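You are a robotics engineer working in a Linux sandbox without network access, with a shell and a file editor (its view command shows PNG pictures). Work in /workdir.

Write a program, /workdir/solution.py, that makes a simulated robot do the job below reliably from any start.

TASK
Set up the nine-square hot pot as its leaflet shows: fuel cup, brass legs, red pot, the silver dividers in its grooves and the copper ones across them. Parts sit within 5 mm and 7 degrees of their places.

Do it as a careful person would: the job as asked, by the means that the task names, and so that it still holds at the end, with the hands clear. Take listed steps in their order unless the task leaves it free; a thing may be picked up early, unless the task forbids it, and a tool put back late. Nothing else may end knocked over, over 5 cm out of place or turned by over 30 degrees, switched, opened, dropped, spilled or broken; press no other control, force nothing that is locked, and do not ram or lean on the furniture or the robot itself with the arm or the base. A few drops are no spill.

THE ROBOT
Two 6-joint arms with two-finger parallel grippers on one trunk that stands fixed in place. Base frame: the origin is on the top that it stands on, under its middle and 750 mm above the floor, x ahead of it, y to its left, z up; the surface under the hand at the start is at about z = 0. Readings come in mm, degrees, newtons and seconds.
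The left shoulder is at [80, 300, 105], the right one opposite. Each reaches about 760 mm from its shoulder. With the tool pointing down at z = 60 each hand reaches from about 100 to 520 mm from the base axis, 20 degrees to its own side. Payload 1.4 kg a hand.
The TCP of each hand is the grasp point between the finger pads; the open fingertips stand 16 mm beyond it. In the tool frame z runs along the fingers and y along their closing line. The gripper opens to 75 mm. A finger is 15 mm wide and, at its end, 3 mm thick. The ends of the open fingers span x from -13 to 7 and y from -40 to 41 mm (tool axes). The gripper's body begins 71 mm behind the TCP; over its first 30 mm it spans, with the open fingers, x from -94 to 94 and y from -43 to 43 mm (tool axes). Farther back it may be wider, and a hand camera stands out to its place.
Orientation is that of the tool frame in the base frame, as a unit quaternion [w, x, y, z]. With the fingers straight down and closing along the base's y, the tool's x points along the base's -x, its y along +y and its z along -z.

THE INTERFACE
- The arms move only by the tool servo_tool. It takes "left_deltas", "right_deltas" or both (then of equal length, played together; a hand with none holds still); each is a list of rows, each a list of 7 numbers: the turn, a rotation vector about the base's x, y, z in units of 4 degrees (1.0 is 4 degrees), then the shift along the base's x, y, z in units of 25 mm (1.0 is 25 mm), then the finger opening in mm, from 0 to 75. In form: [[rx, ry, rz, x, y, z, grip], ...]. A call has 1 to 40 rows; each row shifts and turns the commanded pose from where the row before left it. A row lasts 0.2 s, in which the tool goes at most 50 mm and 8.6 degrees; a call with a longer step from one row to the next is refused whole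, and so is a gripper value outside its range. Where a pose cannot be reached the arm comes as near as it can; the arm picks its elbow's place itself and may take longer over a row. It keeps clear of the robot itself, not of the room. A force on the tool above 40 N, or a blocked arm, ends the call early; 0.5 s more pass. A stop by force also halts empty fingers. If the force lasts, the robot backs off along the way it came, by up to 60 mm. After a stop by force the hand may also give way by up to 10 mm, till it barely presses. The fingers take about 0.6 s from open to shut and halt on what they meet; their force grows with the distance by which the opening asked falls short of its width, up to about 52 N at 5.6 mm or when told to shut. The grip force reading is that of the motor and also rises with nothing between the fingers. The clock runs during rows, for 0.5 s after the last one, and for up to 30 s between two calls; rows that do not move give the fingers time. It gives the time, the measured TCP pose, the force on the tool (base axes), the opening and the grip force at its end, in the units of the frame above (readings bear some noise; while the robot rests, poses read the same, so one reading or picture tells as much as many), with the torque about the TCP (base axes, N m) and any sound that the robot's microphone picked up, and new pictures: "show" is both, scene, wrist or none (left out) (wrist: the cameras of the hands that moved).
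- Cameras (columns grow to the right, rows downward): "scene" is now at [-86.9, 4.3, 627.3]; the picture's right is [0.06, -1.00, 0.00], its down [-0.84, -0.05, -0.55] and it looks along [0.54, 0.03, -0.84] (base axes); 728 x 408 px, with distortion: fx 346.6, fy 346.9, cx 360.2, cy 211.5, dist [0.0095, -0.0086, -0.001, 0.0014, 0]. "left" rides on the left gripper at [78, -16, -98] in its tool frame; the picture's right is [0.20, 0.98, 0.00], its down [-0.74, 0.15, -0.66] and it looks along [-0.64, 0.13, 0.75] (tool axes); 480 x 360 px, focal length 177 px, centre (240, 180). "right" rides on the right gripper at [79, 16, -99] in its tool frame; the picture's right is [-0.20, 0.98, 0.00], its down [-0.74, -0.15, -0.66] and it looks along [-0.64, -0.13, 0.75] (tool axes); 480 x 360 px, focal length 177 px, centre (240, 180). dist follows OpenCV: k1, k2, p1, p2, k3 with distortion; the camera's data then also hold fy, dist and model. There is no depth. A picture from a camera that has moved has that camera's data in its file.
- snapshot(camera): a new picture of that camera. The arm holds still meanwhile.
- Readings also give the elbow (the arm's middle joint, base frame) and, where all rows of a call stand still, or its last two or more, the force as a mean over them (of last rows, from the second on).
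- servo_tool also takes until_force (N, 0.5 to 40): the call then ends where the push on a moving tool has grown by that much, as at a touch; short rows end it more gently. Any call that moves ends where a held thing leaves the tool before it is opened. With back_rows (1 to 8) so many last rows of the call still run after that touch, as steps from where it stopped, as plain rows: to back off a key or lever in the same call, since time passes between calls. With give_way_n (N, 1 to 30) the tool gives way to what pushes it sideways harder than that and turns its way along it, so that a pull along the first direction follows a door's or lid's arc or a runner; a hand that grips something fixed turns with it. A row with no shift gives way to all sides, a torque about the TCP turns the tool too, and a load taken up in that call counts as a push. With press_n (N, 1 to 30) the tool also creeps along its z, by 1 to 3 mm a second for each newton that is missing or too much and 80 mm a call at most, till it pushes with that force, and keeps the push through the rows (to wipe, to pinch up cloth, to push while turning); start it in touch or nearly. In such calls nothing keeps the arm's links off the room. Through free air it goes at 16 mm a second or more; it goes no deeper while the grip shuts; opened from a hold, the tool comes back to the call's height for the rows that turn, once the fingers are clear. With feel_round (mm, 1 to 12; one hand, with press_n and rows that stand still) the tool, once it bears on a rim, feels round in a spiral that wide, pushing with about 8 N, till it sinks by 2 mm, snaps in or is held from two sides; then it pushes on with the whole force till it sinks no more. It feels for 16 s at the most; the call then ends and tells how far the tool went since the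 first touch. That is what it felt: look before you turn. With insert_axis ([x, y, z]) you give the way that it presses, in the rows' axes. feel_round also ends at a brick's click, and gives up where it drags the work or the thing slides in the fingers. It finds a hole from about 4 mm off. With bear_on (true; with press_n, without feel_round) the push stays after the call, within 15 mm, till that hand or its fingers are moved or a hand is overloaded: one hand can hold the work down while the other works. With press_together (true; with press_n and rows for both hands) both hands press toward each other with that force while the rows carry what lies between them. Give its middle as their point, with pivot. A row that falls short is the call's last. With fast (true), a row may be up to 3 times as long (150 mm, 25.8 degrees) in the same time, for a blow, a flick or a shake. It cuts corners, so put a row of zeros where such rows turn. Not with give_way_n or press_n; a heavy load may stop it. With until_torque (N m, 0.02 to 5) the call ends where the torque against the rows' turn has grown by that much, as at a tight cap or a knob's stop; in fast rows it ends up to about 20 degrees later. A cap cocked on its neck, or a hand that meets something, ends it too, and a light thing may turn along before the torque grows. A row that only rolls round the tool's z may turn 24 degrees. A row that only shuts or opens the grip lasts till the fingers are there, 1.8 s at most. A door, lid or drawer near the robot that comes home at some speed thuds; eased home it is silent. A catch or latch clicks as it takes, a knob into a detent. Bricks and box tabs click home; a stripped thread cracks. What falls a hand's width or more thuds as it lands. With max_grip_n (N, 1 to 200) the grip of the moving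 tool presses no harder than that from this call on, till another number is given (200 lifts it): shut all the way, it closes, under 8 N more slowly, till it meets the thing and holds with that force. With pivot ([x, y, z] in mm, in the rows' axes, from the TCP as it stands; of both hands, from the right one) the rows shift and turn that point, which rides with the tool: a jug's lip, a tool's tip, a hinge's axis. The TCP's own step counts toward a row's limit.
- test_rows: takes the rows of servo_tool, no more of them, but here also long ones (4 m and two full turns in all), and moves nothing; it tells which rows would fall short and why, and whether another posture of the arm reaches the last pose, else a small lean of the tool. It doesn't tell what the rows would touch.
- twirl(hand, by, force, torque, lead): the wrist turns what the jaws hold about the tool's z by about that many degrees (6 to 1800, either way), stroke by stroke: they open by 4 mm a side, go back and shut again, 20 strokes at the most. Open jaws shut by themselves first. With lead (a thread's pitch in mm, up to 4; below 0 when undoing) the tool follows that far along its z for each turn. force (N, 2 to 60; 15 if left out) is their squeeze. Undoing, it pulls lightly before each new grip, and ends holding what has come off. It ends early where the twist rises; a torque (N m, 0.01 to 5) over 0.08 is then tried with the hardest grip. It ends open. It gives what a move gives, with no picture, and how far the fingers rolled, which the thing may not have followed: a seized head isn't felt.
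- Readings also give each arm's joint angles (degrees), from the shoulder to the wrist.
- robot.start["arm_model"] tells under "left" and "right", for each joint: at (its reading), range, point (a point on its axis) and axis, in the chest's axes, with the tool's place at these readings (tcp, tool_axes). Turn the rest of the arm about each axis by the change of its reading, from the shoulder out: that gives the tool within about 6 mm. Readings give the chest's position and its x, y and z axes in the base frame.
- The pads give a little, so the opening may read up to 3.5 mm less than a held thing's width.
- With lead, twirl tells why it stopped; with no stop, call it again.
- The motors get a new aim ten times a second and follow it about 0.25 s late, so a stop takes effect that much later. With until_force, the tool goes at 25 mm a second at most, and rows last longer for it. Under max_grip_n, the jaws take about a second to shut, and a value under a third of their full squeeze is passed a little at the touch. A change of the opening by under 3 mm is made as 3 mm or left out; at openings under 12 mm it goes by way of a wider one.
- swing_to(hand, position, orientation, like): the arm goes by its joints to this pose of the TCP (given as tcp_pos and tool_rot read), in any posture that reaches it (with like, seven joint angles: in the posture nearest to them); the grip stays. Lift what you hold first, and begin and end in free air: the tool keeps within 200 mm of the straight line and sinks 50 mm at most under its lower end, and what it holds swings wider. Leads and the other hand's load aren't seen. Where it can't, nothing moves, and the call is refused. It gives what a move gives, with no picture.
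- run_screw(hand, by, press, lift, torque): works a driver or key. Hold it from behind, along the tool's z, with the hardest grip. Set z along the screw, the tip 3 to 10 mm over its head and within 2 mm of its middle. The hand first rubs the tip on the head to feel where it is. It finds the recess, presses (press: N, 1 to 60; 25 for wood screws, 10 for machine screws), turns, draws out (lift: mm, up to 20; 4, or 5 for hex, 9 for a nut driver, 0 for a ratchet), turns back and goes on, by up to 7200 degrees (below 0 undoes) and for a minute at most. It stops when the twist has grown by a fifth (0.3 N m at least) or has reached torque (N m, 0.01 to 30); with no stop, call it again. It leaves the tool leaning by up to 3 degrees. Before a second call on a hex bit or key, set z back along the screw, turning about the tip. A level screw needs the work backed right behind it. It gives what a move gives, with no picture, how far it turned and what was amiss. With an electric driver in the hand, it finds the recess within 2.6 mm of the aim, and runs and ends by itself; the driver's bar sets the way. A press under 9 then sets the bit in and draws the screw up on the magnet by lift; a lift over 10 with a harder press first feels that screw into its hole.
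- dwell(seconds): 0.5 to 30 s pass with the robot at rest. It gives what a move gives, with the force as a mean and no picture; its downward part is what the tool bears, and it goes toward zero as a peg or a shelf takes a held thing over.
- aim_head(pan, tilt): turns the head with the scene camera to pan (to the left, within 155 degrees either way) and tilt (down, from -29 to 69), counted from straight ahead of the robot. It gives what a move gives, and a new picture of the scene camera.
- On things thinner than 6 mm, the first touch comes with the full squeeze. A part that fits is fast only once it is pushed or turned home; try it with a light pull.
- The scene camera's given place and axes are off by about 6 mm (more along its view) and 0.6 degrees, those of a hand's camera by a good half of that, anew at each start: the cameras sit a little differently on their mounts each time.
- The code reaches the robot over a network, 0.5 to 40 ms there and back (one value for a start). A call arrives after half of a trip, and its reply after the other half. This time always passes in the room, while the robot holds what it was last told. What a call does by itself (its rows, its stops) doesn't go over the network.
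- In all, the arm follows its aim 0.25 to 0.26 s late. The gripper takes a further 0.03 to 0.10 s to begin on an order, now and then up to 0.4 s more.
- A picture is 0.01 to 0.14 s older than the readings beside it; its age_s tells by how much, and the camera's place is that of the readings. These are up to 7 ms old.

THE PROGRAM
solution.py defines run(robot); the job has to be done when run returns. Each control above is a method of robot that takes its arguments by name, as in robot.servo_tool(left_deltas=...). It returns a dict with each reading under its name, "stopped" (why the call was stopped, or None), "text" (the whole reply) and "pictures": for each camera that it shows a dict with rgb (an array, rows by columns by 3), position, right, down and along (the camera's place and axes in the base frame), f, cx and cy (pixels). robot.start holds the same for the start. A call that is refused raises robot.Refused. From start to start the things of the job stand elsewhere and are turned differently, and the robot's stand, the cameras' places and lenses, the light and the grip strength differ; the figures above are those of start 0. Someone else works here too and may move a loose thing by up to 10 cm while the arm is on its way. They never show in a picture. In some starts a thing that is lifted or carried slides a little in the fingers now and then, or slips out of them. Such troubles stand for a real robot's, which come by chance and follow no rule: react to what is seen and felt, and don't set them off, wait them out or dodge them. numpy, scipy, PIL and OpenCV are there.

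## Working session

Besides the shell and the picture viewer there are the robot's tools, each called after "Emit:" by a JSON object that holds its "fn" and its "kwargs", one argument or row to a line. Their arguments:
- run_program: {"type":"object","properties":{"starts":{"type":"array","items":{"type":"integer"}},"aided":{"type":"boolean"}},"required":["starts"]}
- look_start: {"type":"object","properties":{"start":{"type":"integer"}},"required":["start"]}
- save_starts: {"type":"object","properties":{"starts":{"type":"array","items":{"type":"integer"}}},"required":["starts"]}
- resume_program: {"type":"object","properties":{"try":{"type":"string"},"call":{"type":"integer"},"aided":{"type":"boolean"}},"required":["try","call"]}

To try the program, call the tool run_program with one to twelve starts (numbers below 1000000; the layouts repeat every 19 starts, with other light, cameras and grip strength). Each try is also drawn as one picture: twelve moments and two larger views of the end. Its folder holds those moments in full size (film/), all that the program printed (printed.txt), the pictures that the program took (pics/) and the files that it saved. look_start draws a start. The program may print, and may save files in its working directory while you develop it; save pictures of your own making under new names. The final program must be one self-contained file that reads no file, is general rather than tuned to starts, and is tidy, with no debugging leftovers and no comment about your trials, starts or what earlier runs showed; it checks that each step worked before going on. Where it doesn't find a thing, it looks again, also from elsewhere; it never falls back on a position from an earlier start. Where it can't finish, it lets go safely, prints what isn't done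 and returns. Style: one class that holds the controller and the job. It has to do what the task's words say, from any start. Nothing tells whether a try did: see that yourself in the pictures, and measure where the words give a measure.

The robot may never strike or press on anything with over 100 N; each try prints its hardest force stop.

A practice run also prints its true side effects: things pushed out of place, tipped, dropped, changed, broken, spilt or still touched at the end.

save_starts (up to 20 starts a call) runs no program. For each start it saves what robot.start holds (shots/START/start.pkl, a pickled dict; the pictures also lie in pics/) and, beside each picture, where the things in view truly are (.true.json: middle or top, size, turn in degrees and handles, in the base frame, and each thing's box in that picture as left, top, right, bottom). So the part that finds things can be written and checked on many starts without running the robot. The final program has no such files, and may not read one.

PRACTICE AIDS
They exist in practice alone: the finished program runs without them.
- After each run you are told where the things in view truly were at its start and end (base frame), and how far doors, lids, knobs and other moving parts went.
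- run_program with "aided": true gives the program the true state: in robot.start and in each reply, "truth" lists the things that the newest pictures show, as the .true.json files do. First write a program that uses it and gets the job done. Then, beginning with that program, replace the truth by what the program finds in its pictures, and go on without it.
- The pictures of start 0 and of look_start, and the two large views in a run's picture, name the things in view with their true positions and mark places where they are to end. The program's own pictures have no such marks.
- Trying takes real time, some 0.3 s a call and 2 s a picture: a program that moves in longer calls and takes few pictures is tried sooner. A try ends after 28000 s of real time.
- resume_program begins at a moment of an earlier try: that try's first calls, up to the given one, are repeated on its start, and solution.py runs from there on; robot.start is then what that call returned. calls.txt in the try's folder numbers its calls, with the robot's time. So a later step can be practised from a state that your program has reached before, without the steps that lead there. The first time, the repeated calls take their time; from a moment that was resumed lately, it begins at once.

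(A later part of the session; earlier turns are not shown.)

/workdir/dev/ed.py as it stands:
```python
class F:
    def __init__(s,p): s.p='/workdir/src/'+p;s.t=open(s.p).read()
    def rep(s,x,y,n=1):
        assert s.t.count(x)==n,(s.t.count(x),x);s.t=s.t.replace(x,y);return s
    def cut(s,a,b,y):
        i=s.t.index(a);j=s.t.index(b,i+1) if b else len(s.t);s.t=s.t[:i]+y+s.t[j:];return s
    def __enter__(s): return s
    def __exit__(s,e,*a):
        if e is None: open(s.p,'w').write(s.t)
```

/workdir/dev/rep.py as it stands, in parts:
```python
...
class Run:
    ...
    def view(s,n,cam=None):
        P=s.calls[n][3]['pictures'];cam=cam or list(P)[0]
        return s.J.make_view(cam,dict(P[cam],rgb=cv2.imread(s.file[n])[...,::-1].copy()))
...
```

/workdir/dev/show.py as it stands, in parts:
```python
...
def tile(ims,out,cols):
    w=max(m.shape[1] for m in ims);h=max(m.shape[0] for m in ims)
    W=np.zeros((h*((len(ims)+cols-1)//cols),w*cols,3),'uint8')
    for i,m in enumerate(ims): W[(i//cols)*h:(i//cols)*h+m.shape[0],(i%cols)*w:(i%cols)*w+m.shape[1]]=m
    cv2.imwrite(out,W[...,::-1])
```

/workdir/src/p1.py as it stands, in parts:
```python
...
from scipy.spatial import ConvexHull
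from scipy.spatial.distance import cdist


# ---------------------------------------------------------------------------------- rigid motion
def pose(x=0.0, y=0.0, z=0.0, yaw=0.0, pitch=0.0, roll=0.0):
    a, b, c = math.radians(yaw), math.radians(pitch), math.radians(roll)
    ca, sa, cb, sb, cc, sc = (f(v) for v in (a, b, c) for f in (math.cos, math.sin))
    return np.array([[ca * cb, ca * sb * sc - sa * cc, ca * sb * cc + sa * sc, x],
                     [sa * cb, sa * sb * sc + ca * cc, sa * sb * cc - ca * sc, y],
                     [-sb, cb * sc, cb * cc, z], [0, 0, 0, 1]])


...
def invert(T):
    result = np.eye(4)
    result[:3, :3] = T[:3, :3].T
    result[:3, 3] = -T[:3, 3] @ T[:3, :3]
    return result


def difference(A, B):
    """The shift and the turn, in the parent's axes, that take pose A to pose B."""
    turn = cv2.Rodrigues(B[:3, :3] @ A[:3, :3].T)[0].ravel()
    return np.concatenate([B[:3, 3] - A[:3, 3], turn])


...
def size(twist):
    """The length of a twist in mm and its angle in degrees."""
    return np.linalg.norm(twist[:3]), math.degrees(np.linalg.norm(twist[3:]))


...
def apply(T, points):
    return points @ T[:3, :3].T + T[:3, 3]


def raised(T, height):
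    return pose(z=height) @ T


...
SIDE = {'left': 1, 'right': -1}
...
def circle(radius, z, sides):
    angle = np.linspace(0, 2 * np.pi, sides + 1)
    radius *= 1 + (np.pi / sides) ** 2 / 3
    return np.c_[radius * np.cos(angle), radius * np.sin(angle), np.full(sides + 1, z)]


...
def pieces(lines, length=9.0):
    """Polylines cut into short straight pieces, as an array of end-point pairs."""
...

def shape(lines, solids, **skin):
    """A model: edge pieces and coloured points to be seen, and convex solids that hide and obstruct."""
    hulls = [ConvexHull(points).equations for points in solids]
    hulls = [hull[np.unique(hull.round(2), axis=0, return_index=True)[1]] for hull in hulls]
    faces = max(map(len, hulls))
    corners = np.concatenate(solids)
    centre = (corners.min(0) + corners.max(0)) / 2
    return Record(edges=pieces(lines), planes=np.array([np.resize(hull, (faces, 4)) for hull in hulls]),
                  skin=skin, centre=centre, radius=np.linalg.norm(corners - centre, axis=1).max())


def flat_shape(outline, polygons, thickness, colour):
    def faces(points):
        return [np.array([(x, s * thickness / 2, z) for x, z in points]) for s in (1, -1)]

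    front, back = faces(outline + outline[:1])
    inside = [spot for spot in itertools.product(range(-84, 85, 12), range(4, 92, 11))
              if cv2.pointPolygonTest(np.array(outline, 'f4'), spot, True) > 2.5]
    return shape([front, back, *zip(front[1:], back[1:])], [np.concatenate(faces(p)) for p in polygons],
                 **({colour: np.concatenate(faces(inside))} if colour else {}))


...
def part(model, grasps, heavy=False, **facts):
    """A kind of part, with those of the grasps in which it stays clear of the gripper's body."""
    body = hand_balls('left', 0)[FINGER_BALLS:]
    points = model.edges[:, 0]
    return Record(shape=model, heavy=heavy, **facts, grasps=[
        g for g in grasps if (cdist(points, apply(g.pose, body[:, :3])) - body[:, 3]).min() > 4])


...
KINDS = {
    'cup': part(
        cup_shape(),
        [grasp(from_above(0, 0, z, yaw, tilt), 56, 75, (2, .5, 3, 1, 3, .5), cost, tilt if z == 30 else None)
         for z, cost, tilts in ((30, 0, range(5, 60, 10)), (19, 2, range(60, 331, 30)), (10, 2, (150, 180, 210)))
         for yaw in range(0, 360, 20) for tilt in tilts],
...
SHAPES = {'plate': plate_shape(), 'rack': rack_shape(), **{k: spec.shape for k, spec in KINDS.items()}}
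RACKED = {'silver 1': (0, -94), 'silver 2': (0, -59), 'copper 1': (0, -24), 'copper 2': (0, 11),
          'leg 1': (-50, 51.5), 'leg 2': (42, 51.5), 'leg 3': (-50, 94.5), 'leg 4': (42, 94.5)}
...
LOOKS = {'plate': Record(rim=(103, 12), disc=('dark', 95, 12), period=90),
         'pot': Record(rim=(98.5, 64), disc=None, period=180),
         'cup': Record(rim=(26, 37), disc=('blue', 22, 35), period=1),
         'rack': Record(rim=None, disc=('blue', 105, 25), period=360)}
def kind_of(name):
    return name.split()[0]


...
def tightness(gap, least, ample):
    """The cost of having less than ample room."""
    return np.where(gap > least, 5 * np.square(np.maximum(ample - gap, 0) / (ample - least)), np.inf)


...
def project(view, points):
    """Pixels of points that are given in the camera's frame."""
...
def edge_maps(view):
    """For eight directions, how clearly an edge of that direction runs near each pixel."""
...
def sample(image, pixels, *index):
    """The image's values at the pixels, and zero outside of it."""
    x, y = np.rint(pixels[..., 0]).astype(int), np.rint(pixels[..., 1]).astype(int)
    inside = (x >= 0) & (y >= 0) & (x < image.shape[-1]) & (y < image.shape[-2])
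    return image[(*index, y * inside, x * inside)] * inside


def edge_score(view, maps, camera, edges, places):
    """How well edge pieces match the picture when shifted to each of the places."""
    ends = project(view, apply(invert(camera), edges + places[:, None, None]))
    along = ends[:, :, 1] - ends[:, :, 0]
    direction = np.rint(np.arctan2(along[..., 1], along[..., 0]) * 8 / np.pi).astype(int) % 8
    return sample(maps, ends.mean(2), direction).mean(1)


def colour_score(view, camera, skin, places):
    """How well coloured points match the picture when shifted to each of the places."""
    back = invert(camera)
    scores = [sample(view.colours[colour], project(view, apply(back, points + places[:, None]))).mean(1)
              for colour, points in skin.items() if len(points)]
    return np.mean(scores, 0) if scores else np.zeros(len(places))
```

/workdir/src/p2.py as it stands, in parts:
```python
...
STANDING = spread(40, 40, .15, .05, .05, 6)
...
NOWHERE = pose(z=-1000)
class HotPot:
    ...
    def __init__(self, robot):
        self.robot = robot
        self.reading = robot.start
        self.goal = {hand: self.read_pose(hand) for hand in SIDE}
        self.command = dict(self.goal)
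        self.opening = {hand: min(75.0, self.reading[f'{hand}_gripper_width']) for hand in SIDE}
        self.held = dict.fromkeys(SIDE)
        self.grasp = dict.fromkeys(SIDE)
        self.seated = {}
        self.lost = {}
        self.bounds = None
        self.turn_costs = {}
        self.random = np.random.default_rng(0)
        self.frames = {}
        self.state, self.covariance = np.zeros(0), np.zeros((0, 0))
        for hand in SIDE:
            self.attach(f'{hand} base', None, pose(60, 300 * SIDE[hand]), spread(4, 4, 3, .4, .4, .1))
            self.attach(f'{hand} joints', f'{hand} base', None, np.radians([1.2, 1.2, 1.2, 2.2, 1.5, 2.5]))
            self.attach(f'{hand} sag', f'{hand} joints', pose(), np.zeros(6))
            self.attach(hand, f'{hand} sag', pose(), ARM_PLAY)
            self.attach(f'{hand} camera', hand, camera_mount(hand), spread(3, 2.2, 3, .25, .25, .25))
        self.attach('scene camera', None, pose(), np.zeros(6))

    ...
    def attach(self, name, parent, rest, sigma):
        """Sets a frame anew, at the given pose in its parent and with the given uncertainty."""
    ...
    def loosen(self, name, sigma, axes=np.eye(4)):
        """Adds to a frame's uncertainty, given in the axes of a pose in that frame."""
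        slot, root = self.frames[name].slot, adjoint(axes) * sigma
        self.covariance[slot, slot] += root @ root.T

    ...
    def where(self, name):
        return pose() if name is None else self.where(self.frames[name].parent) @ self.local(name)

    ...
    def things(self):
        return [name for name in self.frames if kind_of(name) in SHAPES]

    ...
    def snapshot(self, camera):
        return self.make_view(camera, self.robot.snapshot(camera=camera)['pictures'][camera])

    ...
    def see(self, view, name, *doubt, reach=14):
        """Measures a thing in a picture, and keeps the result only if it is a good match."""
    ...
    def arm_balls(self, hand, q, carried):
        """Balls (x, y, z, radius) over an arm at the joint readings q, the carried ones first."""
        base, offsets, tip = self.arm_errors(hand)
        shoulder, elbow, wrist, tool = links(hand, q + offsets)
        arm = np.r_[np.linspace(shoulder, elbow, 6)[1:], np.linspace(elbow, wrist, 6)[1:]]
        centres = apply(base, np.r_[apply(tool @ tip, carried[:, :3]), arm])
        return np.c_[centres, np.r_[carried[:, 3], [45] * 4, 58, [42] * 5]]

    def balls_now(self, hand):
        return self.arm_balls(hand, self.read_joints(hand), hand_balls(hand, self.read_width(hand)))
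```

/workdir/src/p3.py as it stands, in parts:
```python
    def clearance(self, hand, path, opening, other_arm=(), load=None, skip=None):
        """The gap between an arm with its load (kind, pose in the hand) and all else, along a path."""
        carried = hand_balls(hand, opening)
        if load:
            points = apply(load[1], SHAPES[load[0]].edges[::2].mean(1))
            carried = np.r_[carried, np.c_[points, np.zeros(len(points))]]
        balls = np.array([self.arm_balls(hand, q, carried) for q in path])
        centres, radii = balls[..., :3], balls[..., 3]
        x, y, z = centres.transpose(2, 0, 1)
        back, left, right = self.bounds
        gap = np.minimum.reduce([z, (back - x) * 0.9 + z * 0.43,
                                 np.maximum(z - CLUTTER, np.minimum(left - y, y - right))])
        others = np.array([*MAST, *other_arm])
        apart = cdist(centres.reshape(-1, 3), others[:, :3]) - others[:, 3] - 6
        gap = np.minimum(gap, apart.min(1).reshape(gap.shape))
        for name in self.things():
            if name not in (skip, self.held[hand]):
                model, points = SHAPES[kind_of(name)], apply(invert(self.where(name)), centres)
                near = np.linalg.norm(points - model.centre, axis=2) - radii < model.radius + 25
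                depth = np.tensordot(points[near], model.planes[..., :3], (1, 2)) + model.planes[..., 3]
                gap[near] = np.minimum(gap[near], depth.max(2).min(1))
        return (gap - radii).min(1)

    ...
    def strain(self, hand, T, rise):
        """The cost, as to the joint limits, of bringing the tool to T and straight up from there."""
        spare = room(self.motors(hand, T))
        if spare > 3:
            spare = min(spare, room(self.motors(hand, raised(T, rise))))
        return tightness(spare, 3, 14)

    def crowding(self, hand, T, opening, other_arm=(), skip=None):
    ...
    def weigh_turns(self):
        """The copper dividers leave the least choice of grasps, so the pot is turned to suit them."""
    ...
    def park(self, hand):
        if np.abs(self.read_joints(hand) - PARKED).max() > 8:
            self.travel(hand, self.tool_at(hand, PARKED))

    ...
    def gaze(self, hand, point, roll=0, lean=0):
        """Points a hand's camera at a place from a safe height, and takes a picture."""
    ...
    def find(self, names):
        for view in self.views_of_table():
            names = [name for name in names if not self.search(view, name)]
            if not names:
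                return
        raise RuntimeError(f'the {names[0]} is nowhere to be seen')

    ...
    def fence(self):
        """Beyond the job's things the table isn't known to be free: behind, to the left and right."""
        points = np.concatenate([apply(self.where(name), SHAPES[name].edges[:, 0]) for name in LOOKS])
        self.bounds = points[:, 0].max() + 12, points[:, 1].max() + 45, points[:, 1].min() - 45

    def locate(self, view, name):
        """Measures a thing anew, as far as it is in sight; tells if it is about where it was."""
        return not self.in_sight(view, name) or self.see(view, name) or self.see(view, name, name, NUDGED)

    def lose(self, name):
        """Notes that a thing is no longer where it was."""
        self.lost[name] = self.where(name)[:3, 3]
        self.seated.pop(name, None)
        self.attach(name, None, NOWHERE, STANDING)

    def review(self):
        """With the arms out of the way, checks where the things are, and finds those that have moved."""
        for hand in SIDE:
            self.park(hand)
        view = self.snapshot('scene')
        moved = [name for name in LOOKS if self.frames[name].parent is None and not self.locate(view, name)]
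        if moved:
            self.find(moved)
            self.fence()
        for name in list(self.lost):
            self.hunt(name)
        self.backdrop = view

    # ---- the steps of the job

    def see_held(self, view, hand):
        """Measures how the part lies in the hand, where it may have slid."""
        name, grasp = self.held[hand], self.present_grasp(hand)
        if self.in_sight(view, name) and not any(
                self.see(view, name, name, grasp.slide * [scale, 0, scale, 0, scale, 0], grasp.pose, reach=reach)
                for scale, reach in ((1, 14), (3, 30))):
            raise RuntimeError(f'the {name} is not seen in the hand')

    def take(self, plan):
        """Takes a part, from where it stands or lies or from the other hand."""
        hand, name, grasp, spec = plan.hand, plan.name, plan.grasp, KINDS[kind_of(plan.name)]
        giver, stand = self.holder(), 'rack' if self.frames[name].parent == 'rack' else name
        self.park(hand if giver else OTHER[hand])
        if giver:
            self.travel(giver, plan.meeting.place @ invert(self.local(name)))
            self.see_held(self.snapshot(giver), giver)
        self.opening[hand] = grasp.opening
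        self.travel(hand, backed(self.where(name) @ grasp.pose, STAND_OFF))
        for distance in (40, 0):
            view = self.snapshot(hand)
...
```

View /workdir/runs/010_start3/film.png

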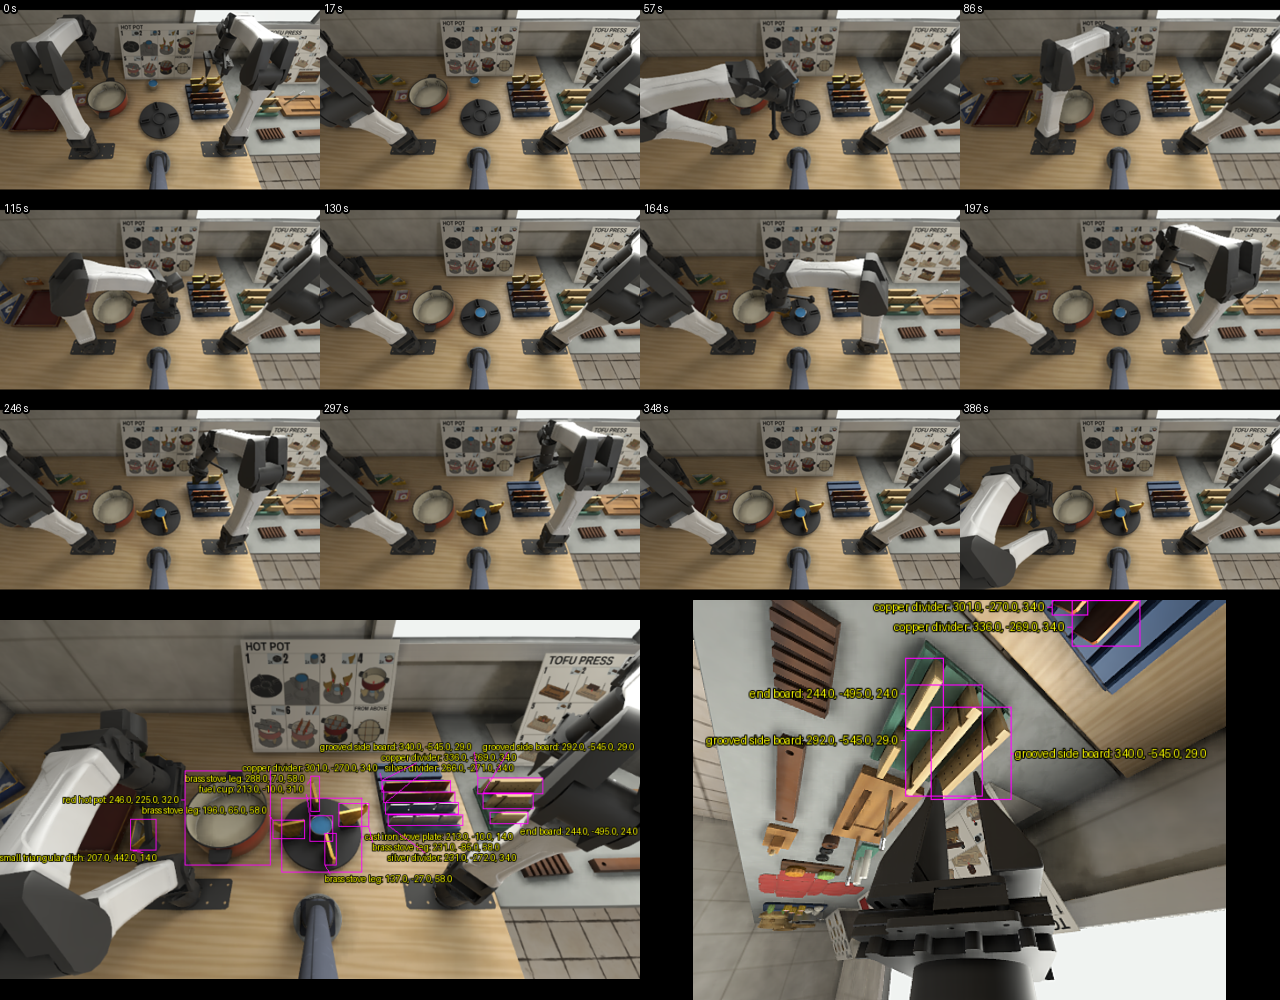

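```bash
cd /workdir; tail -42 runs/010_start12/trace.txt | head -24 | cut -c1-200; cat > dev/q.py <<'E'
exec(open('/workdir/dev/rep.py').read().split("if __name__")[0])
R=Run('010_start12')
ns=sorted(R.file)[-12:]
print([(n,list(R.calls[n][3]['pictures'])) for n in ns])
sc=[n for n in sorted(R.file) if 'scene' in R.calls[n][3]['pictures']][-2:]
a,b=[R.view(n) for n in sc]
d=np.linalg.norm(cv2.GaussianBlur(b.image-a.image,(0,0),1),axis=2)
print(np.median(d),a.floor)
D=np.clip(d*120,0,255).astype('uint8')
g=lambda v:(255*(v.rgb/255.)**.7).astype('uint8')
tile([g(a),g(b),np.dstack([D]*3),cv2.resize(g(R.view(ns[-3])),(544,408))],'dev/a.png',2)
print([t for t in R.calls[sc[1]][3]['truth'] if 'copper' in str(t)])
E
python dev/q.py
```

```text
#320 t=578 release right
     #323 r pot       share 0.92 amount 178.13 surprise 2.08 moved [ 0.1 -0.1  0. ] [ 0. -0.  0.]
     #323 r copper 2  share 0.97 amount 28.51 surprise 2.10 moved [ 0.6 -0.3  0. ] [0.1 0.4 0.3]
#323 t=582 review
     #325 s plate     share 0.94 amount 38.12 surprise 1.01 moved [ 0. -0.  0.] [-0.  0. -0.]
     #325 s rack      share 0.88 amount 261.69 surprise 0.37 moved [ 0.1 -0.1  0. ] [-0.  -0.  -0.1]
#325 t=588 take <copper 1 right>
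     #327 r rack      share 0.94 amount 455.24 surprise 0.95 moved [ 0.1  0.1 -0. ] [0.  0.  0.1]
     #327 r copper 1  share 0.98 amount 39.63 surprise 0.27 moved [-0. -0.  0.] [-0.   0.1  0. ]
     #330 r rack      share 0.93 amount 450.85 surprise 0.54 moved [-0. -0. -0.] [ 0. -0. -0.]
     #330 r copper 1  share 0.95 amount 42.33 surprise 0.64 moved [0.  0.1 0. ] [-0.  -0.1 -0. ]
     #334 r copper 1  share 0.91 amount 43.57 surprise 0.53 moved [ 0.1 -0.5 -0.5] [-0.2 -0.1 -0.2]
#334 t=604 place <copper 1 right>
   #335 STOPPED stopped in row 9 (right hand): the held thing left the tool; the commanded pose is now the measured one
#335 !! place: the right arm stopped short: stopped in row 9 (right hand): the held thing left the tool; the commanded pose is now the measured one
#335 t=606 recover
#336 t=610 lose copper 1
#336 t=610 review
     #338 s plate     share 0.92 amount 38.12 surprise 0.94 moved [0. 0. 0.] [-0.  0. -0.]
     #338 s rack      share 0.85 amount 257.50 surprise 0.38 moved [-0.1 -0.   0. ] [-0.  -0.  -0.2]
#338 t=616 hunt copper 1
#351 !! hunt: lost
#351 !! review: lost
Traceback (most recent call last):
[(323, ['right']), (325, ['scene']), (327, ['right']), (330, ['right']), (334, ['right']), (338, ['scene']), (340, ['left']), (342, ['left']), (344, ['left']), (347, ['right']), (349, ['right']), (351, ['right'])]
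0.038913798 0.15
[{'name': 'copper divider', 'centre': [325.0, -233.0, 34.0], 'size': [176.0, 3.0, 52.0], 'yaw': -82.0, 'tilt': 0, 'foot_top_z': [8.0, 60.0]}, {'name': 'copper divider', 'centre': [348.0, 19.0, 118.0], 'size': [176.0, 3.0, 52.0], 'yaw': -107.0, 'tilt': 0, 'foot_top_z': [92.0, 144.0]}]
```

View /workdir/dev/a.png

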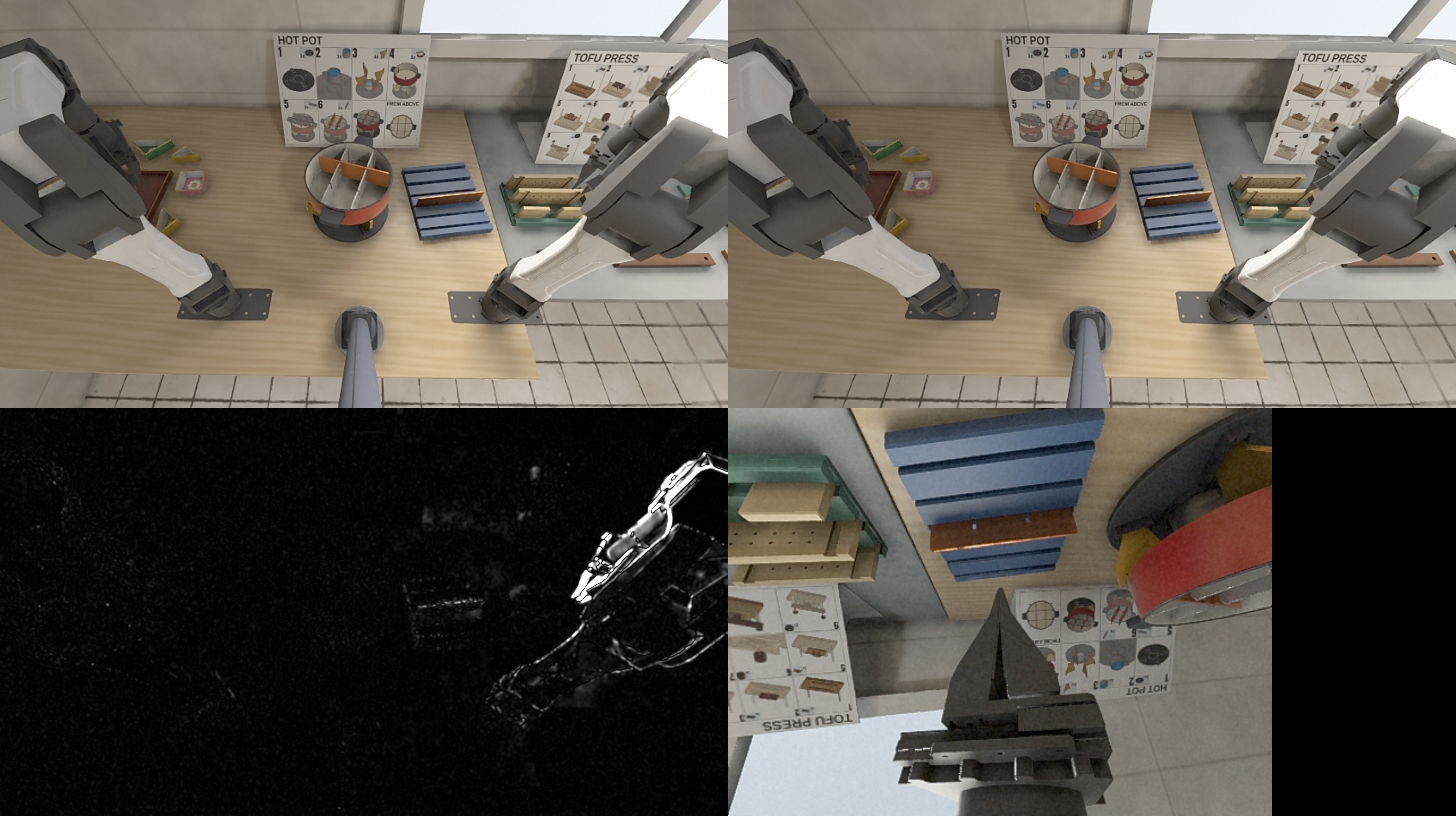

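```bash
cd /workdir; cp -r src bak/src_v2; cat > dev/e_hunt.py <<'E'
import sys;sys.path.insert(0,'/workdir/dev')
from ed import F
with F('p1.py') as f:
    f.rep("from scipy.spatial.distance import cdist\n","from scipy.spatial.distance import cdist\nfrom scipy.spatial.transform import Rotation\n")
    f.rep('''def raised(T, height):''','''def apply_each(poses, points):
    return points @ poses[:, :3, :3].transpose(0, 2, 1) + poses[:, None, :3, 3]


def jostled(poses, centre, shifts, turns):
    """Many poses, each shifted, and turned about a point that rides with it."""
    result = poses.copy()
    result[:, :3, :3] = Rotation.from_rotvec(turns).as_matrix() @ poses[:, :3, :3]
    result[:, :3, 3] += shifts + (poses - result)[:, :3, :3] @ centre
    return result


def raised(T, height):''')
    f.cut('def shape(lines','def flat_shape','''def wrapping(points, count=90):
    """Spots strewn evenly over the convex hull of some points, and its normals there."""
    hull = ConvexHull(points)
    a, b, c = points[hull.simplices.T]
    areas = np.cumsum(np.linalg.norm(np.cross(b - a, c - a), axis=1))
    face = np.searchsorted(areas, (np.arange(count) + 0.5) / count * areas[-1])
    u, v = (np.arange(count)[:, None] * step % 1 for step in (0.7549, 0.5698))
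    u, v = np.where(u + v > 1, [1 - u, 1 - v], [u, v])
    return a[face] + u * (b - a)[face] + v * (c - a)[face], hull.equations[face, :3]


def shape(lines, solids, **skin):
    """A model: edge pieces and coloured points to be seen, and convex solids that hide and obstruct."""
    hulls = [ConvexHull(points).equations for points in solids]
    hulls = [hull[np.unique(hull.round(2), axis=0, return_index=True)[1]] for hull in hulls]
    faces = max(map(len, hulls))
    corners = np.concatenate(solids)
    centre = (corners.min(0) + corners.max(0)) / 2
    return Record(edges=pieces(lines), skin=skin, solids=solids, centre=centre,
                  planes=np.array([np.resize(hull, (faces, 4)) for hull in hulls]),
                  radius=np.linalg.norm(corners - centre, axis=1).max())


''')
    f.rep('''    return Record(shape=model, heavy=heavy, **facts, grasps=[''','''    return Record(shape=model, wrapping=wrapping(points), heavy=heavy, **facts, grasps=[''')
    f.cut('def edge_score','def colour_score','''def edge_strength(maps, ends):
    """How clearly the picture has an edge along each piece, given by the pixels of its ends."""
    along = ends[..., 1, :] - ends[..., 0, :]
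    direction = np.rint(np.arctan2(along[..., 1], along[..., 0]) * 8 / np.pi).astype(int) % 8
    return sample(maps, ends.mean(-2), direction)


def edge_score(view, maps, camera, edges, places):
    """How well edge pieces match the picture when shifted to each of the places."""
    return edge_strength(maps, project(view, apply(invert(camera), edges + places[:, None, None]))).mean(1)


''')
    f.t=f.t.rstrip('\n')+'''


def resemblance(clue, spec, poses, blur):
    """How well a part, at each of many poses, fills the telling pixels of a picture and fits its edges."""
    poses, (spots, normals) = invert(clue.camera) @ poses, spec.wrapping
    seen = apply_each(poses, spots)
    facing = ((seen - apply_each(poses, spots + normals)) * seen).sum(2) / np.linalg.norm(seen, axis=2)
    filled = sample(clue.telling, project(clue.view, seen)) * np.maximum(facing, 0)
    edges = spec.shape.edges[::3 if blur else 1]
    ends = apply_each(poses, edges.reshape(-1, 3)).reshape(len(poses), -1, 2, 3)
    pixels = project(clue.view, ends)
    length = np.linalg.norm(pixels[:, :, 0] - pixels[:, :, 1], axis=2) * ends[:, :, 0, 2] / clue.view.focal[0]
    outlined = (edge_strength(clue.edges[blur], pixels) * length).mean(1) / 9
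    return 2 * filled.mean(1) + 4 * outlined * np.sqrt(2 * np.maximum(facing, 0).mean(1) + 0.1)


'''
with F('p2.py') as f:
    f.rep('''        arm = np.r_[np.linspace(shoulder, elbow, 6)[1:], np.linspace(elbow, wrist, 6)[1:]]''','''        arm = np.r_[np.linspace(shoulder, elbow, 6), np.linspace(elbow, wrist, 6)[1:]]''')
    f.rep("[45] * 4, 58","[45] * 5, 58")
    f.rep('''        self.lost = {}
''','''        self.lost = {}
        self.origin = {}
        self.failures = []
        self.backdrop = None
''')
with F('p3.py') as f:
    f.rep('''        for name in self.things():
            if name not in (skip, self.held[hand]):''','''        count = len(carried)
        own = np.linalg.norm(centres[:, :count, None] - centres[:, None, count:count + 4], axis=3)
        gap[:, :count] = np.minimum(gap[:, :count], own.min(2) - radii[0, count])
        for name in self.things():
            if name not in (skip, self.held[hand]):''')
    f.rep('''        return tightness(spare, 3, 14)
''','''        tried = sum(side == hand and np.less(size(difference(T, tool)), 22).all() for side, tool in self.failures)
        return tightness(spare, 3, 14) + 8 * tried
''')
    f.cut('    def lose(self','    # ---- the steps of the job','''    def lose(self, name):
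        """Notes that a part is no longer where it was."""
        self.lost[name] = self.where(name)
        self.seated.pop(name, None)
        self.attach(name, None, NOWHERE, STANDING)

    def review(self):
        """With the arms out of the way, checks where the things are, and finds those that have moved."""
        for hand in SIDE:
            self.park(hand)
        view = self.snapshot('scene')
        moved = [name for name in LOOKS if name not in (*self.lost, *self.held.values(), *self.loose)
                 and self.frames[name].parent is None and not self.locate(view, name)]
        if moved:
            self.find(moved)
            self.fence()
            self.weigh_turns()
        for name in list(self.lost):
            self.hunt(name)
        for hand in SIDE:
            self.park(hand)
        self.backdrop = self.snapshot('scene') if moved else view

    # ---- finding a part that has fallen

    def clue(self, view, name):
        """What a picture tells of a lost part: its edges, and the pixels that speak for or against it."""
        camera, model = self.where(f'{view.camera} camera'), SHAPES[kind_of(name)]
        telling = np.zeros(view.rgb.shape[:2], 'f4')
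        for colour in set(model.skin) - {'dark'}:
            telling += 0.5 * view.colours[colour] - 0.1
        if view.camera == 'scene':
            change = np.linalg.norm(cv2.GaussianBlur(view.image - self.backdrop.image, (0, 0), 0.8), axis=2)
            change = np.clip(change / (2.5 * view.floor) - 1, -1, 1)
            unknown = [apply(self.origin[name], model.edges[:, 0])]
            unknown += [ball[:3] + (ball[3] + 8) * circle(1.4, 0, 8) for hand in SIDE for ball in self.balls_now(hand)]
            for points in unknown:
                outline = cv2.convexHull(project(view, apply(invert(camera), points)).round().astype('i4'))
                cv2.fillConvexPoly(change, outline, 0)
            telling = np.minimum(telling + change, 1)
        sharp = edge_maps(view)
        edges = {blur: np.array([cv2.GaussianBlur(m, (0, 0), blur) for m in sharp]) * blur ** 0.5 for blur in (2, 4)}
        return Record(view=view, camera=camera, edges={0: sharp, **edges},
                      telling=cv2.GaussianBlur(telling, (0, 0), 1))

    def relief(self):
        """The height of the known things over the table, taken low and taken high."""
        heights = np.zeros((700, 400), 'f4')
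        solids = [apply(self.where(name), points) for name in self.things() if name not in self.held.values()
                  for points in SHAPES[kind_of(name)].solids]
        for points in sorted(solids, key=lambda points: points[:, 2].max()):
            cv2.fillConvexPoly(heights, cv2.convexHull(cells(points).round().astype('i4')), max(0, points[:, 2].max()))
        return cv2.erode(heights, np.ones((4, 4))), cv2.dilate(heights, np.ones((7, 7)))

    def likely_poses(self, name, low):
        """Many poses that a fallen part may have: in a seat or a slot, or at rest anywhere near."""
        spec, count, random = KINDS[kind_of(name)], 60000, self.random
        model = spec.shape
        poses = np.array([pose(roll=roll) for roll in (0, 90, 90, 180, 270, 270)])[random.integers(6, size=count)]
        poses = jostled(poses, model.centre, 0, random.uniform(-np.pi, np.pi, (count, 1)) * [0, 0, 1])
        tilts = random.normal(size=(count, 3)) * [1, 1, 0] * random.choice([0, 0, 0.15, 0.3, 0.6], (count, 1))
        places = apply(self.lost[name], model.centre) + random.normal(size=(count, 3)) * random.choice([50, 130], (count, 1))
        poses = jostled(poses, model.centre, places - model.centre, tilts)
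        points = apply_each(poses, spec.wrapping[0])
        depths = np.sort(sample(low, cells(points)) - points[..., 2])
        lowest = depths[np.arange(count), random.choice([-1, -15], count)]
        poses[:, 2, 3] += np.maximum(lowest, -points[..., 2].min(1))
        snug = [self.origin[name], self.lost[name]] + list(self.seat_poses(kind_of(name)).values())
        snug += [self.where('rack') @ pose(x, y, 8, yaw) for x in range(-60, 61, 10) for _, y in RACKED.values()
                 for yaw in (0, 180)]
        return poses, np.array(snug)

    def best_guess(self, name, clues, refuted):
        """The pose at which a lost part rests on something and best explains the pictures."""
        spec, (low, high), random = KINDS[kind_of(name)], self.relief(), self.random
        model = spec.shape

        def merit(poses, blur):
            points = apply_each(poses, model.edges[::2, 0])
            sunk = (sample(low, cells(points)) - points[..., 2]).max(1)
            afloat = (points[..., 2] - sample(high, cells(points))).min(1)
            score = sum(resemblance(clue, spec, poses, blur) for clue in clues) / math.sqrt(len(clues))
            for place in refuted:
                score -= 0.1 * (np.linalg.norm(points.mean(1) - place, axis=1) < 40)
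            return score - 0.02 * (np.clip(sunk - 1, 0, 20) + np.maximum(afloat - 1, 0))

        def merits(poses, blur):
            return np.concatenate([merit(chunk, blur) for chunk in np.array_split(poses, len(poses) // 1500 + 1)])

        poses, snug = self.likely_poses(name, low)
        for keep, blur, step in ((600, 4, 9), (400, 4, 6), (300, 2, 5), (200, 2, 4), (120, 2, 3), (80, 2, 2), (60, 0, 2),
                                 (40, 0, 1.5), (25, 0, 1), (15, 0, 0.7), (8, 0, 0.5)):
            poses = np.r_[poses, snug]
            poses = poses[np.argsort(-merits(poses, blur))[:keep]]
            for _ in range(3):
                tries = np.repeat(poses, 24, 0)
                for axis in range(3):
                    tries[axis + 1::24] = jostled(poses, model.centre, 0, np.pi * poses[:, :3, axis])
                steps = step * random.normal(size=(2, len(tries), 3)) * (random.random((2, len(tries), 3)) < 0.55)
                steps[:, ::24] = 0
                tries = jostled(tries, model.centre, steps[0], steps[1] * 1.5 / model.radius)
                poses = tries[merits(tries, blur).reshape(-1, 24).argmax(1) + 24 * np.arange(len(poses))]
        return poses[merits(poses, 0).argmax()]

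    def hunt(self, name):
        """Looks for a fallen part from more and more sides, until two pictures agree on its pose."""
        centre, refuted, last = SHAPES[kind_of(name)].centre, [], None
        for hand in SIDE:
            self.park(hand)
        clues = [self.clue(self.snapshot('scene'), name)]
        T = self.best_guess(name, clues, refuted)
        for roll, lean, far in ((0, 0, 0), (70, 20, 0), (-70, -20, 0), (0, 0, 1), (40, -25, 0), (-40, 25, 0),
                                (60, 15, 1), (-60, -15, 1)):
            point = apply(T, centre)
            hand = 'left' if (point[1] > 0) != (far and abs(point[1]) < 120) else 'right'
            view = self.gaze(hand, np.clip(point, (150, -560, 30), (540, 560, 200)), roll, lean)
            for other in LOOKS:
                if other != name:
                    self.see(view, other)
            clues.append(self.clue(view, name))
            T = self.best_guess(name, clues, refuted)
            self.attach(name, None, T, np.zeros(6))
            self.loosen(name, LYING, pose(*centre))
            if not self.see(view, name, reach=4):
                refuted.append(apply(T, centre))
            elif last is not None and np.less(size(difference(last, self.where(name))), (12, 10)).all():
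                del self.lost[name]
                return
            else:
                last = self.where(name)
            self.attach(name, None, NOWHERE, STANDING)
        raise RuntimeError(f'the {name} is nowhere to be seen')

''')
E
echo
```

```text
(no output)
```

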